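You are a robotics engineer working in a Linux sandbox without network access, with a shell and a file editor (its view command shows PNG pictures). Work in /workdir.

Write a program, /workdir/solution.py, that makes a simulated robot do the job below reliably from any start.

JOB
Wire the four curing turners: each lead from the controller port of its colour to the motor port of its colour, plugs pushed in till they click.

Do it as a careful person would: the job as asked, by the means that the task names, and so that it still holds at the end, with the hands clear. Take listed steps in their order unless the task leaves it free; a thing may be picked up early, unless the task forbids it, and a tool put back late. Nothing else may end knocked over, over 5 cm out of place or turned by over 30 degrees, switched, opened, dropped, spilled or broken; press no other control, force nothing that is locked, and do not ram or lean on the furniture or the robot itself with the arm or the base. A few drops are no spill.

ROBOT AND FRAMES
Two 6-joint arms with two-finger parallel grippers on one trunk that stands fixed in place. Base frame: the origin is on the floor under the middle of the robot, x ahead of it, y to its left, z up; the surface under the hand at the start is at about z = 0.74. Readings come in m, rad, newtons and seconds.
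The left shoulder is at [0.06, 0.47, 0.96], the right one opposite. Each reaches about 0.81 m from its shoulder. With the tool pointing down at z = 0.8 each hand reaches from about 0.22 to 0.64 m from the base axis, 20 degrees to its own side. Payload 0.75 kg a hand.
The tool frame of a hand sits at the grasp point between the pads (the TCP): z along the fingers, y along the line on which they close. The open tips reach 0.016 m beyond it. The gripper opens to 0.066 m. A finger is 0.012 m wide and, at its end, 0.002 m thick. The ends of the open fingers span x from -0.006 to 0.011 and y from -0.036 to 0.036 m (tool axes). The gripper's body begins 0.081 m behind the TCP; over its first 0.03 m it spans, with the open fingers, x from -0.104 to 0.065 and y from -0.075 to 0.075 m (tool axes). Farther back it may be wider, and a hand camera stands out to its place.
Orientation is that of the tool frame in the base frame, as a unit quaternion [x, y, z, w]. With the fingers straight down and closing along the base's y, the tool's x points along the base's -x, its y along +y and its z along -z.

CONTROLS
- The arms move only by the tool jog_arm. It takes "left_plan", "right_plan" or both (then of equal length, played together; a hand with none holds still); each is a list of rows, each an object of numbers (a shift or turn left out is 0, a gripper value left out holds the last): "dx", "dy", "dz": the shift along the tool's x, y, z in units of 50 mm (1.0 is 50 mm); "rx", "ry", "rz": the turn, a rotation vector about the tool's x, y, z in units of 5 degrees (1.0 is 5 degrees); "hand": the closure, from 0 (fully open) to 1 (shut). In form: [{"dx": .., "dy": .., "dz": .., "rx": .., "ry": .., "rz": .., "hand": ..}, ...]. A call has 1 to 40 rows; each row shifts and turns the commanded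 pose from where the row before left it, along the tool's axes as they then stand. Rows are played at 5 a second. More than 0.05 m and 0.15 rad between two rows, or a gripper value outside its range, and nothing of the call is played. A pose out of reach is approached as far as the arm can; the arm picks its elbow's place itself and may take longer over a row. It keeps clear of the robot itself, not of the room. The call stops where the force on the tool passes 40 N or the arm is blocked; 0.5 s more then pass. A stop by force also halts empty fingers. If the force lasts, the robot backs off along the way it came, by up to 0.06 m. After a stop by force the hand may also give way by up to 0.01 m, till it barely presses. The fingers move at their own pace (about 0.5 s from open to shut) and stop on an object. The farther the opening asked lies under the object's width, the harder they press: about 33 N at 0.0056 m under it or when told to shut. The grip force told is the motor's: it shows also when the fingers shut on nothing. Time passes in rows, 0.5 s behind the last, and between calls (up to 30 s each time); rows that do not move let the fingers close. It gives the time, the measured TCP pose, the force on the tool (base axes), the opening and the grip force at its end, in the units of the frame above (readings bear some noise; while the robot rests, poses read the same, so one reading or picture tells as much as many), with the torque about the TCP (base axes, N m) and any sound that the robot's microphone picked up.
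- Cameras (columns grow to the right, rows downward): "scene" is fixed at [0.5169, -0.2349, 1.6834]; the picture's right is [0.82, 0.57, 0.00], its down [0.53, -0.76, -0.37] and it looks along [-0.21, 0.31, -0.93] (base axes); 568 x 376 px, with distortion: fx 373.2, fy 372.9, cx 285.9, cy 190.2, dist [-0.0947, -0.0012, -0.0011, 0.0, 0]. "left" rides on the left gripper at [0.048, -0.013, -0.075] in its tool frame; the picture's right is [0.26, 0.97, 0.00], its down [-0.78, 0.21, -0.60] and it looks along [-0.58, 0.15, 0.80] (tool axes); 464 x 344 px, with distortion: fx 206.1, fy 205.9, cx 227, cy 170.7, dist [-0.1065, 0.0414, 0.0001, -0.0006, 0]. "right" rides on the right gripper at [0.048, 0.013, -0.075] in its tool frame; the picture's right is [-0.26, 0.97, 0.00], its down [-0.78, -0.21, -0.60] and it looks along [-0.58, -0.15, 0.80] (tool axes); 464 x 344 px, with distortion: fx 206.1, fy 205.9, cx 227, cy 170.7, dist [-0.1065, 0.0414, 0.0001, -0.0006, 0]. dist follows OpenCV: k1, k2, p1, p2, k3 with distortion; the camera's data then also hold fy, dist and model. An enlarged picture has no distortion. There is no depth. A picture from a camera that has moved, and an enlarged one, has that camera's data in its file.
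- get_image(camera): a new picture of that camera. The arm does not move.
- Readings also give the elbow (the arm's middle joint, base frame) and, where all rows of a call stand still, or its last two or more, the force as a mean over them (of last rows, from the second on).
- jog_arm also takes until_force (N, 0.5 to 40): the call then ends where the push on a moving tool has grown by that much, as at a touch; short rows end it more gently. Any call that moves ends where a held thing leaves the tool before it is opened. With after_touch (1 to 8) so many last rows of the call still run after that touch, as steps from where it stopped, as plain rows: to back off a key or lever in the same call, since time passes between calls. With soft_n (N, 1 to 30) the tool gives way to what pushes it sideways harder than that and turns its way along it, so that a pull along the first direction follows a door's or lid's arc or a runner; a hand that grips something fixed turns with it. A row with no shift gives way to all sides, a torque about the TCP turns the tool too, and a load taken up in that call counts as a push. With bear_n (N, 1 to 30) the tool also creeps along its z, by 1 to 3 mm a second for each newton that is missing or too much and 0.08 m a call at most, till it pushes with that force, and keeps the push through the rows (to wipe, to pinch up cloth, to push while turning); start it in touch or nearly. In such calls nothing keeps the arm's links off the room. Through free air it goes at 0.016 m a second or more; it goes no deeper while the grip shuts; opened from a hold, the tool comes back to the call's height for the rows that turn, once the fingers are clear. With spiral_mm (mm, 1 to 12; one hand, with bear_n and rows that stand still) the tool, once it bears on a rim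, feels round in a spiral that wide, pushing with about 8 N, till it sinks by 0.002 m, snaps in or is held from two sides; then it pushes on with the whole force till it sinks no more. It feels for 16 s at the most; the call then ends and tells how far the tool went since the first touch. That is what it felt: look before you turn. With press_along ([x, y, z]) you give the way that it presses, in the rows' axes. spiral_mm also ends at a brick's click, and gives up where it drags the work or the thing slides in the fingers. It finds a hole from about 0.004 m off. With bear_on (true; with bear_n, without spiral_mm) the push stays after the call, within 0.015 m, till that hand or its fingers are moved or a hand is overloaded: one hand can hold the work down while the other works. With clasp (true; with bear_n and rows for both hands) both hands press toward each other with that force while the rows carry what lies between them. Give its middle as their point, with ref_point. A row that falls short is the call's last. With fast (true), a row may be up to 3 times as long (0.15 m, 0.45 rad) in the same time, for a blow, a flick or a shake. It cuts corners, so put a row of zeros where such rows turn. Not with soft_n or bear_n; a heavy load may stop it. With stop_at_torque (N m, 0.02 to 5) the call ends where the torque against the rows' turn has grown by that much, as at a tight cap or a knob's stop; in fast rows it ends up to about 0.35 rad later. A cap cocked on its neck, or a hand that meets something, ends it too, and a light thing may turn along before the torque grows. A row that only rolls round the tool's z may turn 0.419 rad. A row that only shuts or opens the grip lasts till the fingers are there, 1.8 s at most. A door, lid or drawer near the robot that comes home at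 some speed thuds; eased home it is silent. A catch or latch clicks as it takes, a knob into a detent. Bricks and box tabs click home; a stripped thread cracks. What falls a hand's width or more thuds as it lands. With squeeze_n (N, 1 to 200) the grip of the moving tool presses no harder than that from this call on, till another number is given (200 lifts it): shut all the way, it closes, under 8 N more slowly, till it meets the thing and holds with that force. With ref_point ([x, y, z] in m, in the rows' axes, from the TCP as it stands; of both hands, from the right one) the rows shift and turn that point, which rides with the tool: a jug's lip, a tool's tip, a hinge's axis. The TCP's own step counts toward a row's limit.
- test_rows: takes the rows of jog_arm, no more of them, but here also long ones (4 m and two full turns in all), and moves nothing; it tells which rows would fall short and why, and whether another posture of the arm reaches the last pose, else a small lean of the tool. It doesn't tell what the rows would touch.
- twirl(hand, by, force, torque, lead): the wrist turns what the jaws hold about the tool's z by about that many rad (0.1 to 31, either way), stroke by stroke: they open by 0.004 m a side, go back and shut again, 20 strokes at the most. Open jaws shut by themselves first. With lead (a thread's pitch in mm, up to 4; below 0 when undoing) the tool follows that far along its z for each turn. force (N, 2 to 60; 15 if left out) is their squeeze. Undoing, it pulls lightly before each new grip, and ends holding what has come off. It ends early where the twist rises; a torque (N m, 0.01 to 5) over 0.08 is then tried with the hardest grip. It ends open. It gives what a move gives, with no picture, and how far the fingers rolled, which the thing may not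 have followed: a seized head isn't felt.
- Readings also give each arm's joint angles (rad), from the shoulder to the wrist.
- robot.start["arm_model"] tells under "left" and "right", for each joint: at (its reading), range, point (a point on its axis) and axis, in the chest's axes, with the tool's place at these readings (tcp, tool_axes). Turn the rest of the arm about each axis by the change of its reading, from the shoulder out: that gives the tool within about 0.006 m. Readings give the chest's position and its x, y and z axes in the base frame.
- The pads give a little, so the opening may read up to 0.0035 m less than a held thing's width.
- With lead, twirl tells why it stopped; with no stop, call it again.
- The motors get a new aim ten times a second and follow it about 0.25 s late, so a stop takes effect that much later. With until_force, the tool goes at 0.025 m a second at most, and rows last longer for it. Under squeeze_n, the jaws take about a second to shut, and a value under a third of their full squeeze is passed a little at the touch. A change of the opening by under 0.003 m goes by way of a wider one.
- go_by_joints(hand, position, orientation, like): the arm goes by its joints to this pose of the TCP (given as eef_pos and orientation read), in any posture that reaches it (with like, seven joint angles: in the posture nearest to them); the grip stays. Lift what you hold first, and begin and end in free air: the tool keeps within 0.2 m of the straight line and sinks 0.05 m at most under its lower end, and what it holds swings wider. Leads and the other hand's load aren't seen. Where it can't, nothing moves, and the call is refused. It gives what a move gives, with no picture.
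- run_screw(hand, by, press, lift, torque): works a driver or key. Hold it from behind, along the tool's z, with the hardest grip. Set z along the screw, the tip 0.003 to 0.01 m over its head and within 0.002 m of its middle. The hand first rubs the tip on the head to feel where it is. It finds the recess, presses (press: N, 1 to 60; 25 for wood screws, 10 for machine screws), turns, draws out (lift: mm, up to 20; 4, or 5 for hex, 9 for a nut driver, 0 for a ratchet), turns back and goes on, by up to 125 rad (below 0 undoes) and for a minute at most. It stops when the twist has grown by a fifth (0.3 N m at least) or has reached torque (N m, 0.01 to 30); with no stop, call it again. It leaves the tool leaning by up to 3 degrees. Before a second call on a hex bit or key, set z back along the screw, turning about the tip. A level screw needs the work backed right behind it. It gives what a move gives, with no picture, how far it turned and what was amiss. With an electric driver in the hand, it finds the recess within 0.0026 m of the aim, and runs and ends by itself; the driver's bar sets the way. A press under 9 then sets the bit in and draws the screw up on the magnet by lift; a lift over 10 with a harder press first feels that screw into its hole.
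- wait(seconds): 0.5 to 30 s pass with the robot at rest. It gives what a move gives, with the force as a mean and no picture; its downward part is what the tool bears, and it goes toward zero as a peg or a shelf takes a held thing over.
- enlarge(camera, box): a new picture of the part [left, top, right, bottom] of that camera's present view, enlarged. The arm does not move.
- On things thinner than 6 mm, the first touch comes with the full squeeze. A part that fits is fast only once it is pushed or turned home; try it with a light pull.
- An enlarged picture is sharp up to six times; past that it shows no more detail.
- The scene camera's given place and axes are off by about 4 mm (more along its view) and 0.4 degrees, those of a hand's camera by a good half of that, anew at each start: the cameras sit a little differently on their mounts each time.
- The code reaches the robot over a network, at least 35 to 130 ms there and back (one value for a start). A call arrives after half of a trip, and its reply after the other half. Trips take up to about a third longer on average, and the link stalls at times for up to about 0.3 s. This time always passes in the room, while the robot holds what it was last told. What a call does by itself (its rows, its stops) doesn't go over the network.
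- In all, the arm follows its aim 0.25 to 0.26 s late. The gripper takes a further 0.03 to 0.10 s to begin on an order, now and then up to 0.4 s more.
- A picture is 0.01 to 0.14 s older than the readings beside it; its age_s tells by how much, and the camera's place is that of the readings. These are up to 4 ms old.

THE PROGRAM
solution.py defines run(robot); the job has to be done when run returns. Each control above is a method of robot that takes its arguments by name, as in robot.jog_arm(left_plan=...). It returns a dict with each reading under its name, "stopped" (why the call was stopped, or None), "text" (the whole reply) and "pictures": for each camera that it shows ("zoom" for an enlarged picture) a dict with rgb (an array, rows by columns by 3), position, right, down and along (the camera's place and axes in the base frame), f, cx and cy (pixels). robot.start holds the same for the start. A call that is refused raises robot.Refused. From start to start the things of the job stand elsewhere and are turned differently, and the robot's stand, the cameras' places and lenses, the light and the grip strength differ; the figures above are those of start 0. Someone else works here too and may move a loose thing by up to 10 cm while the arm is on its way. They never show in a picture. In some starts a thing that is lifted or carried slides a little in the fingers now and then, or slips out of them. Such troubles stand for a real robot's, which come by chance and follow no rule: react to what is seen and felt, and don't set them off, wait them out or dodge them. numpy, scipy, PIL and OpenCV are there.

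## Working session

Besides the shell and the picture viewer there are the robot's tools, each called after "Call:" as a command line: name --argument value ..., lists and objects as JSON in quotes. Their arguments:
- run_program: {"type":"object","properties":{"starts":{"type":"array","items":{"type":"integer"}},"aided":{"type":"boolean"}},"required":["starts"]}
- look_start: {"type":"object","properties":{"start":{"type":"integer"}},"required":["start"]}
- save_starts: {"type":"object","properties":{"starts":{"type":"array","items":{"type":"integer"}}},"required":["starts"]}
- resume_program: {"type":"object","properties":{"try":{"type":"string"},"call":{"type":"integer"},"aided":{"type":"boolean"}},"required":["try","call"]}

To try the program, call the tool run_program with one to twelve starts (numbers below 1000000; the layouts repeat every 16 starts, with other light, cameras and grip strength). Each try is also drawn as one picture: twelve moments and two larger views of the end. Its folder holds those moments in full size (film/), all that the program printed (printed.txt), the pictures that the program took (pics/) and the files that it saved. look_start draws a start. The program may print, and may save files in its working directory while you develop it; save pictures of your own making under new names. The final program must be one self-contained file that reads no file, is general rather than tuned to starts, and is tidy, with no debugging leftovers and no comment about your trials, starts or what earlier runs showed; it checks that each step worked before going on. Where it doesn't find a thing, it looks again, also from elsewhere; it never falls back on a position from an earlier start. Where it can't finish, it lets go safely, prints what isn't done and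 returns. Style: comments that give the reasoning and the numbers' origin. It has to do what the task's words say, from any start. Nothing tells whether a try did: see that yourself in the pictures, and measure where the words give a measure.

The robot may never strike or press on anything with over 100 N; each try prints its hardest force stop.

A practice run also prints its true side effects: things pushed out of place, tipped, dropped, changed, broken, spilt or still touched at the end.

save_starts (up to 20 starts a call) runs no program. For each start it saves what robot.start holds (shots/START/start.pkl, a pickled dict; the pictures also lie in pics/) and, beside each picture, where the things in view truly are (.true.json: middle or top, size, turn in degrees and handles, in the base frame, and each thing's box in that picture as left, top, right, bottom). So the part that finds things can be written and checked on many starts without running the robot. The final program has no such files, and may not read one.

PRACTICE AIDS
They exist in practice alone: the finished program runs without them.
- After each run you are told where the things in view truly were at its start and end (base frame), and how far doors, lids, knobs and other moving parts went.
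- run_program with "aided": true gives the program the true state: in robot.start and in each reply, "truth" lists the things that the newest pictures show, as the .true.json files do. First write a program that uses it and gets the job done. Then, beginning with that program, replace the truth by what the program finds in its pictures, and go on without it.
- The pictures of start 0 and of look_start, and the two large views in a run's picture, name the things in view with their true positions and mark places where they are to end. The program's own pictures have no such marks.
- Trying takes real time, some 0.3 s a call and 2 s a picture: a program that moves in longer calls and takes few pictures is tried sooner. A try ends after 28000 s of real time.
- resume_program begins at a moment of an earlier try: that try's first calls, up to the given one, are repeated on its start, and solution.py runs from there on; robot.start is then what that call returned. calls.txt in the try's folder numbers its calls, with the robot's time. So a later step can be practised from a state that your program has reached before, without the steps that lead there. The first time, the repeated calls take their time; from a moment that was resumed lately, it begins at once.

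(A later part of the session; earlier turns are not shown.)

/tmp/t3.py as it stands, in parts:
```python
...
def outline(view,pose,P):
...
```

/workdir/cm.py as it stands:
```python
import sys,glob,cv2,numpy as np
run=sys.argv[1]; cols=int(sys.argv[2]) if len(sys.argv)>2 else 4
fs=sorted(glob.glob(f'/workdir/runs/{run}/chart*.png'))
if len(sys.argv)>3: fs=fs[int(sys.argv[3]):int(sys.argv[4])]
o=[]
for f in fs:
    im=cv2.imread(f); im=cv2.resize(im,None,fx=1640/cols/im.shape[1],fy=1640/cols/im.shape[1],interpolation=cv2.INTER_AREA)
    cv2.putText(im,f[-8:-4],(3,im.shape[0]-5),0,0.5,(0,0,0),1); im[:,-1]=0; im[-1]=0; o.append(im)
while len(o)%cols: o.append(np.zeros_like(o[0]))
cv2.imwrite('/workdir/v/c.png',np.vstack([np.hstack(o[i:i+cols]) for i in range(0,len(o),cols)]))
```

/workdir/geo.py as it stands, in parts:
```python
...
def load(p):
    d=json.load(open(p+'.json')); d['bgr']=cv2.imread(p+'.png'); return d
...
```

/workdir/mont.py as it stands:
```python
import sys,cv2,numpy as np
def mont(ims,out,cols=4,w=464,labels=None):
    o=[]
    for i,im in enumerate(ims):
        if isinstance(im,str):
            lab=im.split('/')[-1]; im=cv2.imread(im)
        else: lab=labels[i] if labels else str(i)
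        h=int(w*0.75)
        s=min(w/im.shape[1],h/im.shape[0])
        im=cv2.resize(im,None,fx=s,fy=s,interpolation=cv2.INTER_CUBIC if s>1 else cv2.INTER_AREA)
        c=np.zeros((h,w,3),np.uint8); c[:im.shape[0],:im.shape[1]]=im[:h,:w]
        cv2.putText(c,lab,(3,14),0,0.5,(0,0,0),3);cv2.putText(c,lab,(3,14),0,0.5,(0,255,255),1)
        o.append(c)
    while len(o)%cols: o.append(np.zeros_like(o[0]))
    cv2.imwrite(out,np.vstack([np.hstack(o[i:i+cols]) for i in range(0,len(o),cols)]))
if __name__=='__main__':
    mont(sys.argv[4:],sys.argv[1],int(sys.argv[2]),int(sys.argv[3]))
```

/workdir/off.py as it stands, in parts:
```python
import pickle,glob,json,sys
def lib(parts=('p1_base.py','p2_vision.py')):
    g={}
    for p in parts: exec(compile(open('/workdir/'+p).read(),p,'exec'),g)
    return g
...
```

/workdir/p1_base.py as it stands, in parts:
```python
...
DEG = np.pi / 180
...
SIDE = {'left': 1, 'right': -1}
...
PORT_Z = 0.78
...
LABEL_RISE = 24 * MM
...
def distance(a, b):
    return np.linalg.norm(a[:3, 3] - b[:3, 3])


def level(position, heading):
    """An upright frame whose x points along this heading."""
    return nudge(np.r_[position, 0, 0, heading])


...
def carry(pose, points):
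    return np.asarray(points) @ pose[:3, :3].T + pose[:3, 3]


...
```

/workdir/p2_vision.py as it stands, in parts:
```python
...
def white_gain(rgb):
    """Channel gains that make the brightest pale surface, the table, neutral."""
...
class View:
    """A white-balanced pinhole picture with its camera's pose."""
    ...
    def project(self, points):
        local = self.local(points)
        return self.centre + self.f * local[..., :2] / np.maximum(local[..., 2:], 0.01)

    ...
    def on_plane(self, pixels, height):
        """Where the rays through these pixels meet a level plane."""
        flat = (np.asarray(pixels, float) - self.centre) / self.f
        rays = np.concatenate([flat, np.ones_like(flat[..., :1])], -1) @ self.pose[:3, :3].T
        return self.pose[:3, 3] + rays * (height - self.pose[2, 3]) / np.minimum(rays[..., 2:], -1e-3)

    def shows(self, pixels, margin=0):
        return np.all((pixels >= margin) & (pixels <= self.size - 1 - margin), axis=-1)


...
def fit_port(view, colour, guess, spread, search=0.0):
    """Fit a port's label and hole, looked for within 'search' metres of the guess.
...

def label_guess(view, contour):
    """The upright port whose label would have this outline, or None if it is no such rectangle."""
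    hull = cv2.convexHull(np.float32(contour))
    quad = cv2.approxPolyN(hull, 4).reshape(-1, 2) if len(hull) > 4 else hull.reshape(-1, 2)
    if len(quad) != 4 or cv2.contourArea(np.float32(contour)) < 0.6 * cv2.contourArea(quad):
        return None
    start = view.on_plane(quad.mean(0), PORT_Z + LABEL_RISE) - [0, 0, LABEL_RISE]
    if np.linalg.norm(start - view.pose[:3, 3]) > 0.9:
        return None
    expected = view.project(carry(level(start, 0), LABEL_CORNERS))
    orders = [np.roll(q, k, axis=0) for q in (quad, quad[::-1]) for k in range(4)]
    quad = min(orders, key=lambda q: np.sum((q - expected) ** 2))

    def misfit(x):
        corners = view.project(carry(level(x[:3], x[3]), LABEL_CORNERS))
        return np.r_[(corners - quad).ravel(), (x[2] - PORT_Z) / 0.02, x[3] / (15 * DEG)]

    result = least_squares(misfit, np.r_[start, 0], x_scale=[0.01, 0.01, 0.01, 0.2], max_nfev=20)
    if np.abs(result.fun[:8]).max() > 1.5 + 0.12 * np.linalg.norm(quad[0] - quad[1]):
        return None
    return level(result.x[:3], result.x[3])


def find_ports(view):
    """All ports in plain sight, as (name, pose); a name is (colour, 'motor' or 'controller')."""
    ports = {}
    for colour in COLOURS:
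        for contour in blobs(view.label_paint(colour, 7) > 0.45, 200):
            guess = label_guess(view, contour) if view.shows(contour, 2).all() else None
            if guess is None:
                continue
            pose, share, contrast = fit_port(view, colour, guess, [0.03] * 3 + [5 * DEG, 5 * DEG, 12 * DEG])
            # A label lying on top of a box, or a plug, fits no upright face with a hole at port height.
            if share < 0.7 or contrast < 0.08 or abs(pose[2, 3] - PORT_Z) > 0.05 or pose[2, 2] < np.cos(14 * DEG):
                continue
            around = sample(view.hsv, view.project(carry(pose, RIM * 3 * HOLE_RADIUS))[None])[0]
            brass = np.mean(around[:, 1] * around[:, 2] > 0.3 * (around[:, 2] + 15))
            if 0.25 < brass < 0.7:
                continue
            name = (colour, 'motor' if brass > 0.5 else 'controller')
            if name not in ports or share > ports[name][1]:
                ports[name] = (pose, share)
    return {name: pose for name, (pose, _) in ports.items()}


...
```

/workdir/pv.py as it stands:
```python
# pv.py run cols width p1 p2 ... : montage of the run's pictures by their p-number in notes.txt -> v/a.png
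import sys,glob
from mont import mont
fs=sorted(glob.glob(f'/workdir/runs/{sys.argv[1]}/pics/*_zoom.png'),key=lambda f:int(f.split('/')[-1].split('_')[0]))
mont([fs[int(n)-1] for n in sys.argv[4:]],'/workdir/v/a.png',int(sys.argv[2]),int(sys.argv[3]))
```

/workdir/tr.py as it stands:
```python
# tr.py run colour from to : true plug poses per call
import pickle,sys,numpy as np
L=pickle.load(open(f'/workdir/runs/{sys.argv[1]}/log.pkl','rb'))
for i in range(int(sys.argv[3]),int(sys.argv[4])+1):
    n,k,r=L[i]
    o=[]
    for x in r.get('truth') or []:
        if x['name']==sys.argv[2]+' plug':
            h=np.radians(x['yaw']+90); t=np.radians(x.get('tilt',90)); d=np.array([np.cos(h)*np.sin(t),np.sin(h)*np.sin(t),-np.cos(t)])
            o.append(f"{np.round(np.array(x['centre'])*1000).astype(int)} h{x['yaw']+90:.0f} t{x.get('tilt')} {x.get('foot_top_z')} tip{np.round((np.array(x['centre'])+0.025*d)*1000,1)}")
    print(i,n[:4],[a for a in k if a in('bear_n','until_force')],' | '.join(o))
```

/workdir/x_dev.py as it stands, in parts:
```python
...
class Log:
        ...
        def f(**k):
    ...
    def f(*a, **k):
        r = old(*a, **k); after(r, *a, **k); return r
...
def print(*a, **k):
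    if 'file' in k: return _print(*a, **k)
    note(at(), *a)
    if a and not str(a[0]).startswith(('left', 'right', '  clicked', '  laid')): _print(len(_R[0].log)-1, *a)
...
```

```bash
cd /workdir; python3 tr.py 014_start13 red 490 538 | awk 'NR%3==1' | cut -c1-170; grep -v "sight\|push\|went" runs/014_start13/notes.txt | cut -c1-250 | grep -v "feel_down\|pick " | head -90; python3 cm.py 014_start13 4
```

```text
490 jog_ [] [381 -83 751] h87 t88 [0.74, 0.762] tip[382.3 -58.  750.1] | [487 230 782] h180 t90 [0.774, 0.79] tip[462. 230. 782.]
493 jog_ [] [381 -83 751] h87 t88 [0.74, 0.762] tip[382.3 -58.  750.1] | [503 230 780] h180 t89 [0.772, 0.788] tip[478.  230.  779.6]
496 enla [] [381 -83 751] h87 t88 [0.74, 0.762] tip[382.3 -58.  750.1] | [503 230 780] h180 t89 [0.772, 0.788] tip[478.  230.  779.6]
499 jog_ [] [381 -83 751] h87 t88 [0.74, 0.762] tip[382.3 -58.  750.1] | [503 230 780] h180 t89 [0.772, 0.788] tip[478.  230.  779.6]
502 jog_ [] [381 -83 751] h87 t88 [0.74, 0.762] tip[382.3 -58.  750.1] | [503 230 780] h180 t89 [0.772, 0.788] tip[478.  230.  779.6]
505 jog_ ['until_force'] [380 -82 751] h85 t89 [0.74, 0.762] tip[382.2 -57.1 750.6] | [503 230 780] h180 t89 [0.772, 0.788] tip[478.  230.  779.6]
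508 enla [] [380 -82 751] h85 t89 [0.74, 0.762] tip[382.2 -57.1 750.6] | [503 230 780] h180 t89 [0.772, 0.788] tip[478.  230.  779.6]
511 jog_ [] [380 -82 751] h85 t89 [0.74, 0.762] tip[382.2 -57.1 750.6] | [503 230 780] h180 t89 [0.772, 0.788] tip[478.  230.  779.6]
514 jog_ [] [380 -82 751] h85 t89 [0.74, 0.762] tip[382.2 -57.1 750.6] | [503 230 780] h180 t89 [0.772, 0.788] tip[478.  230.  779.6]
517 jog_ ['until_force'] [380 -82 751] h85 t89 [0.74, 0.762] tip[382.2 -57.1 750.6] | [503 230 780] h180 t89 [0.772, 0.788] tip[478.  230.  779.6]
520 jog_ [] [380 -82 751] h84 t89 [0.74, 0.762] tip[382.6 -57.1 750.6] | [503 230 780] h180 t89 [0.772, 0.788] tip[478.  230.  779.6]
523 enla [] [380 -82 751] h84 t89 [0.74, 0.762] tip[382.6 -57.1 750.6] | [503 230 780] h180 t89 [0.772, 0.788] tip[478.  230.  779.6]
526 jog_ [] [380 -82 751] h84 t89 [0.74, 0.762] tip[382.6 -57.1 750.6] | [503 230 780] h180 t89 [0.772, 0.788] tip[478.  230.  779.6]
529 jog_ [] [380 -82 751] h84 t89 [0.74, 0.762] tip[382.6 -57.1 750.6] | [503 230 780] h180 t89 [0.772, 0.788] tip[478.  230.  779.6]
532 jog_ [] [382 -82 751] h83 t89 [0.74, 0.762] tip[385.  -57.2 750.6] | [503 230 780] h180 t89 [0.772, 0.788] tip[478.  230.  779.6]
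535 jog_ [] [382 -82 751] h82 t88 [0.74, 0.762] tip[385.5 -57.3 750.1] | [503 230 780] h180 t89 [0.772, 0.788] tip[478.  230.  779.6]
538 enla [] [382 -82 751] h82 t88 [0.74, 0.762] tip[385.5 -57.3 750.1] | [503 230 780] h180 t89 [0.772, 0.788] tip[478.  230.  779.6]
    [41 p27] chart r -54,-150,-2 h-0 1.00; r -57,-84,-2 h-0 1.00; y -58,29,-1 h-22 1.00; y -81,-32,-1 h-21 1.00; g -96,267,-1 h28 0.97; g -65,208,-1 h27 1.00; b -104,83,-1 h-4 1.00; b -99,158,-2 h2 1.00
[41 p27] right hand takes the red plug at [ 0.475 -0.082] for None
    [43 p28] chart r -47,-147,-4 h3 1.00; r -52,-80,-3 h3 0.56
[51 p28]   laid down at [ 0.619 -0.598] -51
    [62 p31] chart y -81,-32,-1 h-21 1.00; y -57,29,-1 h-23 1.00; g -65,209,-1 h27 1.00; g -96,267,-1 h28 0.97; b -100,150,-1 h-4 1.00; b -104,83,-1 h-4 1.00; r -129,-398,-2 h118 0.97; r 94,-656,-1 h-32 1.00
[62 p31] right hand takes the yellow plug at [0.449 0.037] for None
    [64 p32] chart y -49,32,-4 h-21 0.72; y -74,-31,-4 h-21 1.00
[69 p32]   a finger stopped 9 mm above the table
    [74 p35] chart y -81,-32,-1 h-21 1.00; y -57,29,-1 h-23 1.00; g -64,209,-1 h27 1.00; g -95,267,-0 h28 0.97; b -99,150,-1 h-3 1.00; b -104,83,-1 h-4 1.00; r -129,-398,-2 h118 0.99; r 94,-656,-1 h-32 1.00
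[74 p35] right hand takes the yellow plug at [0.449 0.036] for None
    [76 p36] chart y -49,32,-4 h-21 0.73; y -73,-31,-4 h-20 1.00
[85 p36]   laid down at [ 0.424 -0.596] -51
    [95 p39] chart g -95,267,-0 h27 0.97; g -64,209,-1 h27 1.00; b -100,150,-1 h-4 1.00; b -104,83,-1 h-5 1.00; r -129,-397,-2 h119 0.90; r 94,-656,-1 h-33 1.00; y -155,-388,-1 h69 0.99; y -100,-652,-1 h-42 1.00
[95 p39] left hand takes the blue plug at [0.427 0.152] for ('blue', 'motor')
    [97 p40] chart b -93,153,-4 h-3 0.99; b -97,85,-5 h-4 0.89
[105 p40]   laid down at [ 0.384 -0.071] -51
    [115 p43] chart g -65,209,-1 h27 1.00; g -96,267,-1 h28 0.96; b -99,123,-2 h48 1.00; b -150,-132,-2 h-49 0.96; r -129,-398,-2 h118 0.99; r 94,-656,-1 h-33 1.00; y -154,-388,-1 h69 0.99; y -99,-652,-1 h-42 1.00
[115 p43] right hand takes the blue plug at [ 0.379 -0.063] for ('blue', 'motor')
    [117 p44] chart b -146,-139,-4 h-50 0.89
[123 p44]   a finger stopped 9 mm above the table
    [128 p47] chart g -96,267,-0 h28 0.97; b -99,123,-2 h48 0.99; g -63,217,-1 h31 1.00; b -150,-132,-2 h-49 0.96; r -129,-398,-2 h118 0.91; r 94,-656,-1 h-32 1.00; y -154,-388,-2 h68 1.00; y -99,-652,-1 h-42 1.00
[128 p47] right hand takes the blue plug at [ 0.379 -0.063] for ('blue', 'motor')
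    [130 p48] chart b -146,-139,-4 h-50 1.00
[152 p51]   clicked into the motor
    [156 p54] chart g -95,267,-0 h28 0.97; g -63,217,-1 h31 1.00; b -121,64,-1 h64 1.00; b -22,-145,-0 h9 0.53; r -129,-398,-2 h118 0.92; r 94,-656,-1 h-33 1.00; y -155,-388,-1 h68 1.00; y -99,-652,-1 h-42 1.00
[156 p54] left hand takes the blue plug at [0.41  0.133] for ('blue', 'controller')
    [158 p55] chart b -121,67,-5 h65 1.00
[179 p58]   clicked into the controller
    [183 p61] chart g -96,267,-1 h28 0.97; g -65,209,-1 h27 1.00; b -4,-176,-0 h-11 0.74; b -19,-71,-0 h-14 0.58; b -20,-144,-0 h13 0.51; r -130,-396,-2 h118 0.89; r 94,-656,-1 h-33 1.00; y -154,-388,-2 h68 1.00; y -100,-652,-1 h-41 1.00
[183 p61] right hand takes the red plug at [ 0.397 -0.327] for ('red', 'motor')
    [185 p62] chart r -133,-398,-4 h117 1.00; y -158,-388,-5 h70 0.90
[193 p62]   laid down at [0.326 0.095] 49
    [203 p65] chart g -95,267,-0 h28 0.97; b -4,-177,-0 h-11 0.70; b -19,-70,-0 h-15 0.50; r -142,-228,-2 h-41 0.97; r -209,27,-2 h53 1.00; g -63,216,-1 h31 1.00; b -23,-145,-0 h10 0.54; y -155,-388,-1 h68 0.99; y -99,-652,-1 h-42 0.99
[203 p65] right hand takes the red plug at [ 0.386 -0.159] for None
    [205 p66] chart r -137,-234,-5 h-43 0.83
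[213 p66]   laid down at [ 0.634 -0.583] -51
    [223 p69] chart g -64,209,-1 h27 1.00; g -95,267,-0 h28 0.96; b -4,-177,-0 h-14 0.76; b -23,-70,4 h-13 0.56; b -5,-141,-0 h15 0.71; r -143,-403,-2 h126 0.97; r 107,-639,-1 h-31 1.00; y -110,-424,-1 h41 0.96; y -100,-652,-1 h-42 1.00
[223 p69] right hand takes the red plug at [ 0.383 -0.334] for ('red', 'motor')
    [225 p70] chart r -148,-405,-3 h123 0.85; y -113,-425,-5 h41 0.99
[233 p70]   laid down at [0.356 0.079] 49
    [243 p73] chart g -95,267,-1 h28 0.97; g -64,209,-1 h27 1.00; b -7,-176,-0 h-15 0.64; r -122,-243,-2 h-43 0.99; r -179,13,-1 h52 1.00; b -11,-142,-0 h18 0.55; y -110,-424,-1 h41 1.00; y -100,-652,-1 h-41 1.00
[243 p73] right hand takes the red plug at [ 0.406 -0.174] for None
    [245 p74] chart r -118,-249,-5 h-45 0.85
[253 p74]   laid down at [ 0.634 -0.613] -51
    [263 p77] chart g -96,267,-0 h28 0.97; b -11,-179,-0 h3 0.51; g -64,217,-1 h31 1.00; b -15,-143,-0 h15 0.60; b -8,-39,0 h22 0.50; r -137,-418,-1 h119 0.99; r 104,-669,-1 h-34 1.00; y -108,-427,-1 h-141 0.85; y -100,-651,-1 h-42 1.00
[263 p77] right hand takes the red plug at [ 0.389 -0.349] for ('red', 'motor')
    [265 p78] chart r -141,-420,-3 h116 0.83; y -110,-427,-6 h42 0.97
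[272 p78]   laid down at [0.37  0.064] 49
    [282 p81] chart g -96,267,-1 h28 0.97; b -14,-173,3 h-20 0.62; b -25,-69,-0 h-9 0.51; r -160,-342,-1 h-73 0.89; r -166,-11,-1 h60 1.00; y -173,-303,-1 h82 0.83; g -64,216,-1 h31 1.00; b -13,-143,4 h18 0.59; y -102,-644,-1 h-57 0.99
[282 p81] right hand takes the red plug at [0.364 0.058] for None
    [284 p82] chart r -163,-9,-3 h60 0.83
[293 p82]   laid down at [ 0.621 -0.358] -1
    [303 p85] chart g -96,267,-1 h28 0.97; b -11,-179,-0 h2 0.51; r -116,-341,-2 h135 0.93; y -162,-320,-2 h82 1.00; g -64,217,-2 h31 1.00; b -9,-141,-0 h17 0.66; r 86,-418,-1 h-9 1.00; y -102,-644,-1 h-57 0.99
[303 p85] left hand takes the green plug at [0.469 0.285] for ('green', 'motor')
    [305 p86] chart g -91,276,-4 h29 1.00; g -60,217,-5 h28 0.86
[312 p86]   laid down at [ 0.324 -0.1  ] -51
    [322 p89] chart b -9,-77,-0 h1 0.58; r -116,-342,-2 h134 0.96; y -162,-319,-2 h82 1.00; g -207,-168,-2 h-50 0.96; g -172,118,-1 h59 0.97; b -24,-146,-0 h8 0.50; r 85,-417,-1 h-9 1.00; y -102,-644,-1 h-57 0.97
[322 p89] right hand takes the green plug at [ 0.322 -0.099] for ('green', 'motor')
    [324 p90] chart g -203,-175,-4 h-51 0.86
[346 p93]   clicked into the motor
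    [350 p96] chart b -7,-177,-0 h-15 0.66; r -116,-342,-2 h134 0.96; y -162,-320,-2 h81 0.99; g -188,-19,-2 h85 1.00; b -20,-145,-0 h11 0.56; r 84,-417,-1 h-10 1.00; y -102,-644,-1 h-57 0.99
[350 p96] left hand takes the green plug at [0.342 0.051] for ('green', 'controller')
    [352 p97] chart g -190,-15,-4 h86 0.91
[373 p100]   clicked into the controller
    [377 p103] chart b -15,-72,-0 h-16 0.60; y -162,-319,-1 h81 1.00; b -20,-144,4 h13 0.57; r -116,-342,-2 h134 0.95; r 85,-418,-1 h-10 1.00; y -102,-644,-1 h-57 0.99
[377 p103] right hand takes the yellow plug at [ 0.365 -0.25 ] for ('yellow', 'motor')
    [379 p104] chart r -114,-339,-5 h134 1.00; y -162,-319,-3 h81 1.00
[386 p104]   laid down at [0.326 0.095] 49
    [396 p107] chart y -191,-249,-2 h-57 0.97; y -207,27,-1 h50 1.00; b -23,-145,-0 h9 0.53; r -115,-342,-2 h134 0.95; r 84,-418,-1 h-10 1.00
[396 p107] left hand takes the yellow plug at [0.323 0.097] for ('yellow', 'motor')
    [398 p108] chart y -206,29,-5 h49 1.00
[419 p111]   clicked into the motor
    [423 p114] chart y -227,36,-2 h-97 0.97; b -14,-173,3 h-19 0.62; b -26,-71,4 h-8 0.53; r -116,-342,-2 h134 0.97; r 85,-417,-1 h-9 1.00
[423 p114] left hand takes the yellow plug at [0.304 0.106] for ('yellow', 'controller')
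    [425 p115] chart y -228,31,-4 h-98 1.00
[446 p118]   clicked into the controller
    [450 p121] chart b -6,-177,-0 h-17 0.70; b -23,-72,4 h-10 0.55; b -16,-144,-0 h14 0.51; r -115,-342,-2 h134 0.95; r 85,-418,-1 h-10 1.00
[450 p121] right hand takes the red plug at [ 0.412 -0.273] for ('red', 'motor')
    [452 p122] chart r -120,-343,-5 h133 1.00
[460 p122]   laid down at [0.34  0.065] 49
    [470 p125] chart b -25,-71,4 h-12 0.55; b -6,-177,-0 h-14 0.71; r -83,-245,-2 h-21 1.00; r -192,-7,-2 h68 1.00; b -19,-143,-0 h14 0.54
[470 p125] left hand takes the red plug at [0.338 0.063] for ('red', 'motor')
    [472 p126] chart r -192,-3,-5 h68 1.00
[494 p129]   clicked into the motor
    [498 p132] chart b -16,-71,-0 h-15 0.54; b -6,-178,-0 h1 0.59; r -140,-153,-2 h-93 0.81; g -4,7,0 h0 0.51; b -19,-144,-0 h13 0.54
[498 p132] left hand takes the red plug at [ 0.389 -0.084] for ('red', 'controller')
    [500 p133] chart r -141,-165,1 h-91 0.52
[505 p133]   a finger stopped 15 mm above the table
    [510 p136] chart r -145,-160,3 h83 0.64; b -19,-144,-0 h14 0.51
[510 p136] left hand takes the red plug at [ 0.384 -0.091] for ('red', 'controller')
```

View /workdir/v/c.png

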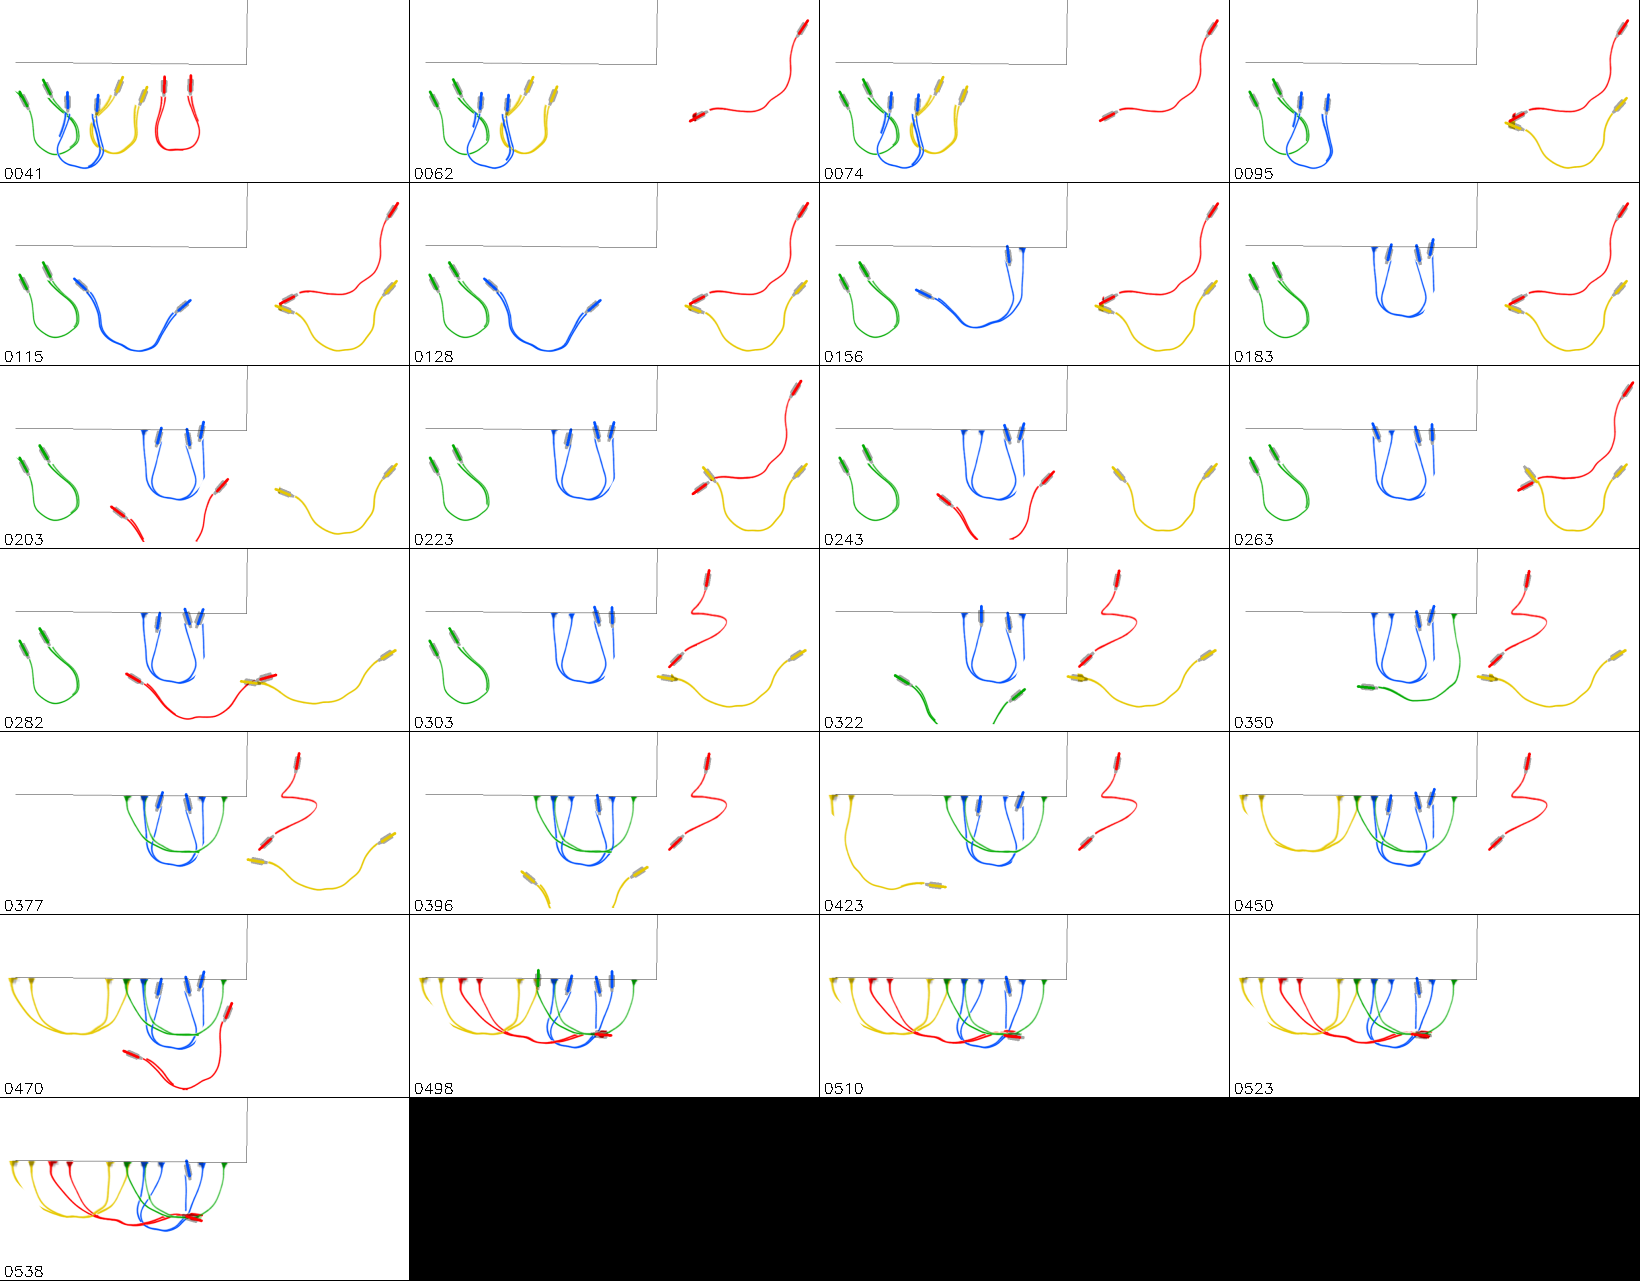

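```bash
cd /workdir; python3 pv.py 014_start13 3 550 130 131 133 137 141 105
```

```text
(no output)
```

View /workdir/v/a.png

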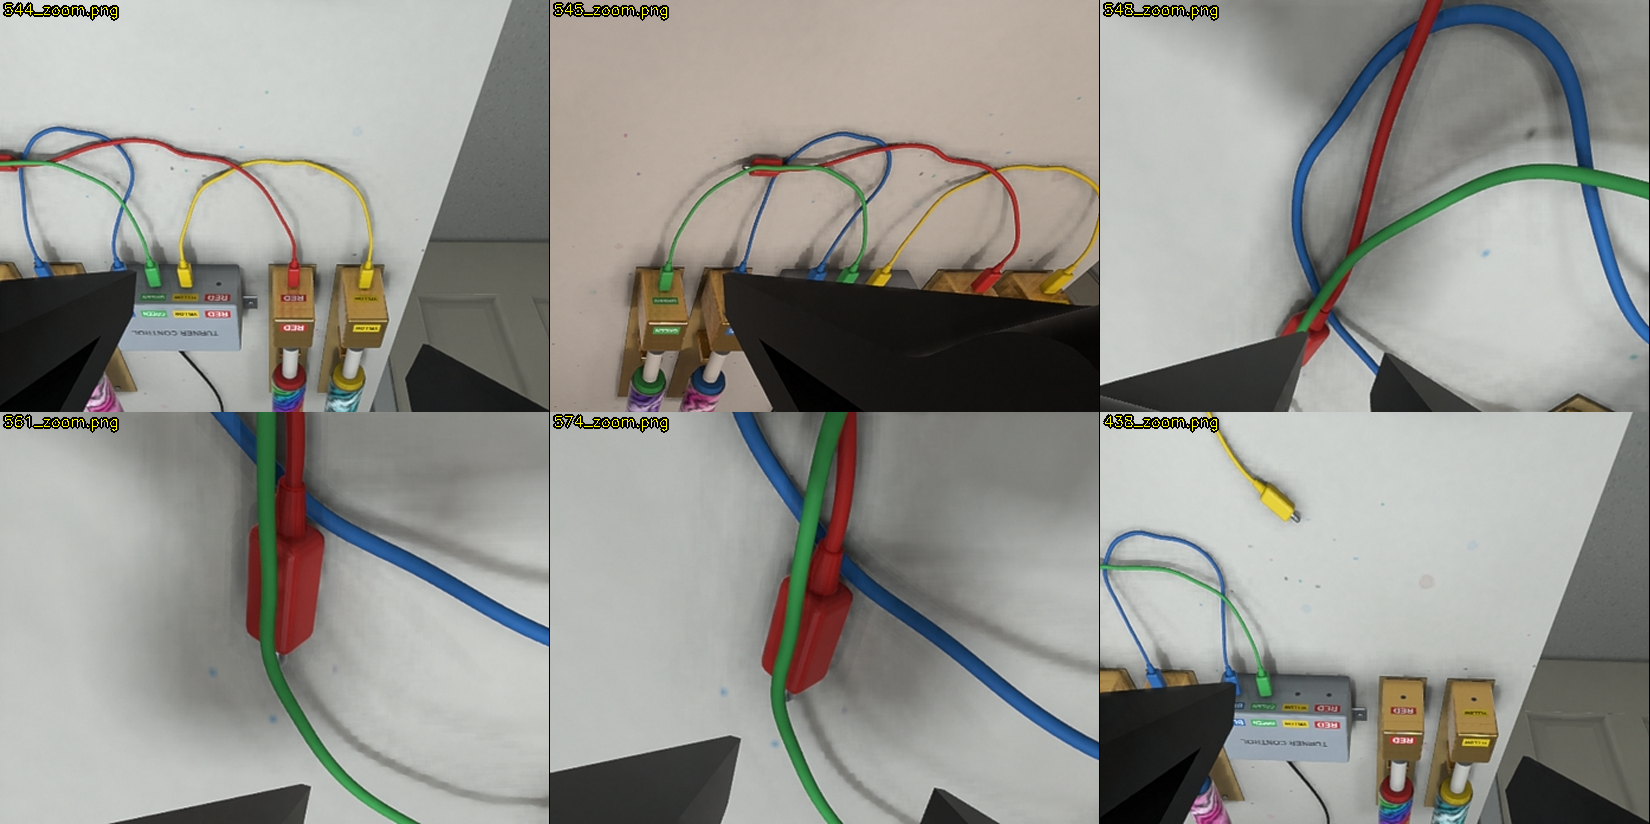

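```bash
cd /workdir; ls runs/014_start2/pics/*zoom.png | wc -l; python3 pv.py 014_start2 6 275 1 2 3 4 5 6 13 14 15 16 17 18 25 26 27 28 29 30
```

```text
36
```

View /workdir/v/a.png

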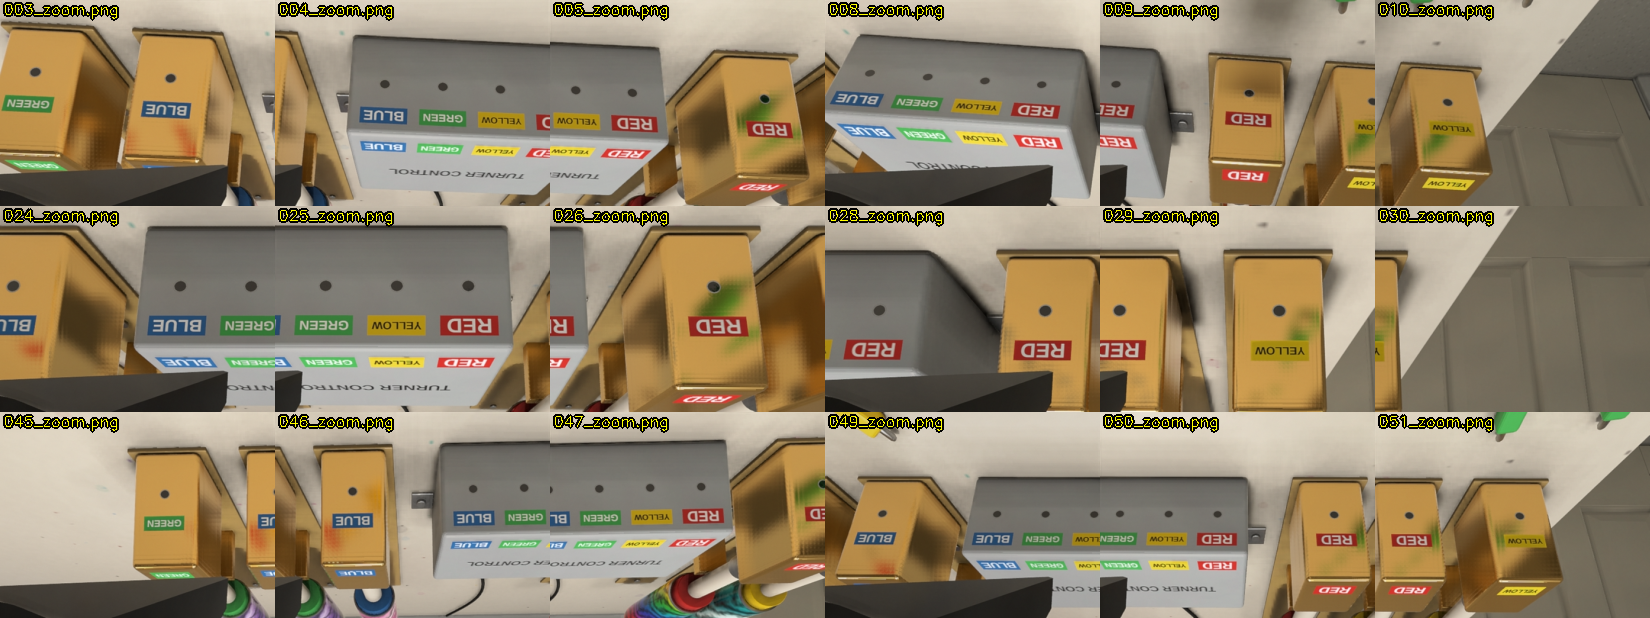

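```bash
cd /workdir; cat off.py; python3 - <<'E'
import re
s=open('p2_vision.py').read()
old=s[s.index('def label_guess'):s.index('    expected = view.project(carry(level(start, 0)')]
new='''def label_guess(view, contour):
    """The upright port whose label would have this outline, or None if it is no such rectangle."""
    hull = cv2.convexHull(np.float32(contour))
    quad = cv2.approxPolyN(hull, 4).reshape(-1, 2) if len(hull) > 4 else hull.reshape(-1, 2)
    if len(quad) != 4 or cv2.contourArea(np.float32(contour)) < 0.6 * cv2.contourArea(quad):
        return None
    start = under_label(view, quad)
'''
s=s.replace(old,'''def under_label(view, outline):
    """Where the hole would lie if this outline in the picture were a label's."""
    return view.on_plane(outline.mean(0), PORT_Z + LABEL_RISE) - [0, 0, LABEL_RISE]


'''+new)
s=s.replace('''            guess = label_guess(view, contour) if view.shows(contour, 2).all() else None
            if guess is None:
                continue
            pose, share, contrast = fit_port(view, colour, guess, [0.03] * 3 + [5 * DEG, 5 * DEG, 12 * DEG])
''','''            rough = level(under_label(view, contour), 0)
            if not view.shows(contour, 2).all() or distance(rough, view.pose) > 0.6:
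                continue
            guess = label_guess(view, contour)
            # A lead mirrored in the brass can run into a label and spoil its outline.
            guess, search = (rough, 0.015) if guess is None else (guess, 0)
            pose, share, contrast = fit_port(view, colour, guess, [0.03] * 3 + [5 * DEG, 5 * DEG, 12 * DEG], search)
''')
open('p2_vision.py','w').write(s)
E
cat > /tmp/b.py <<'E'
import sys; sys.path.insert(0,'/workdir')
from off import *
import glob,json,numpy as np,cv2,time
from PIL import Image
L=lib(['p1_base.py','p2_vision.py']) 
E
```

```text
import pickle,glob,json,sys
def lib(parts=('p1_base.py','p2_vision.py')):
    g={}
    for p in parts: exec(compile(open('/workdir/'+p).read(),p,'exec'),g)
    return g
def pics(run):
    log=pickle.load(open(f'/workdir/runs/{run}/log.pkl','rb'))
    return [(e[1],e[2],list(e[3]['pictures'].values())[0],e[3].get('truth'),e[4] if len(e)>4 else None) for e in log if e[0]=='pic']
```

```bash
cd /workdir; cat >> off.py <<'E'

def zooms(run):
    """(call number, kwargs, picture dict with rgb, reply) for each enlarged picture of a dev run"""
    import numpy as np
    from PIL import Image
    log=pickle.load(open(f'/workdir/runs/{run}/log.pkl','rb'))
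    fs=sorted(glob.glob(f'/workdir/runs/{run}/pics/*_zoom.png'),key=lambda f:int(f.split('/')[-1].split('_')[0]))
    es=[(i,e) for i,e in enumerate(log) if e[0]=='enlarge']
    return log,[(i,e[1],dict(e[2]['pictures']['zoom'],rgb=np.array(Image.open(f).convert('RGB'))),e[2]) for (i,e),f in zip(es,fs)]
E
cat > /tmp/b.py <<'E'
import sys; sys.path.insert(0,'/workdir')
from off import *
import numpy as np,time
g=lib(); globals().update(g)
for run in sys.argv[1:]:
    log,Z=zooms(run)
    gain={h:white_gain(log[0][2]['pictures'][h]['rgb']) for h in SIDE}
    t=time.time(); out=[]
    for n,(i,k,p,r) in enumerate(Z[:36]):
        if k['box'][1]!=5: break
        P=find_ports(View(p,gain[k['camera']]))
        out.append(f"{n+1}:"+','.join(f"{a[0][0]}{a[1][0]}{p[1,3]*1000:.0f}" for a,p in P.items()))
    print(run,round(time.time()-t),' '.join(out))
E
python3 /tmp/b.py 014_start2 014_start13 014_start8
```

```text
014_start2 10 1:gm-176,bm-86 2:yc89,gc49,bc9 3:rm223,rc129,yc89 4:rc133,yc93,gc53,bc12 5:rm228 6:ym318 7:gm-164 8:bm-74,bc21 9:rc141,yc102,gc61 10: 11:gm-166 12:bm-76 13:bc8 14:rc128,yc88,gc48 15:rm223 16:rm222,rc127 17:ym312 18: 19:gm-163 20:bm-73 21:gc62,bc22 22: 23: 24:gm-162 25:gm-177 26:gc49,bm-86,bc9 27:rc129,yc89,gc49 28:gc50,bm-86,bc10 29:rm225,rc130,yc90 30:rm225 31:gm-164,bm-74 32:rc142,yc102,gc62,bc22 33:rm237,rc142 34: 35:gm-164,bm-74 36:yc102,gc61,bc21
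014_start13 5 1:gm-159,bm-69 2:yc107,gc67,bc27 3:rm240,rc146 4:yc107,gc67,bc27 5:rm242,rc147 6:ym332 7:gm-192,bm-102 8:yc73,gc33,bc-7,bm-101 9:rm208,rc113,yc73 10: 11:gm-182 12:gc42,bc2,bm-92 13:bc24,bm-72 14:rc144,yc104,gc64 15:rm239,ym326 16: 17:ym325 18: 19:gm-193 20:bm-103 21:rc112,yc72,gc34 22: 23: 24:
014_start8 3 1:bm-165,bc-71 2:rc49,yc9,gc-30 3:rm145,ym232 4:rc55,yc17 5:rm151,ym241 6: 7:gm-219,bm-128 8:yc47,gc7,bc-33 9:rc87,rm182 10: 11:gm-218,bm-127 12:yc49,gc8,bm-127,bc-32
```

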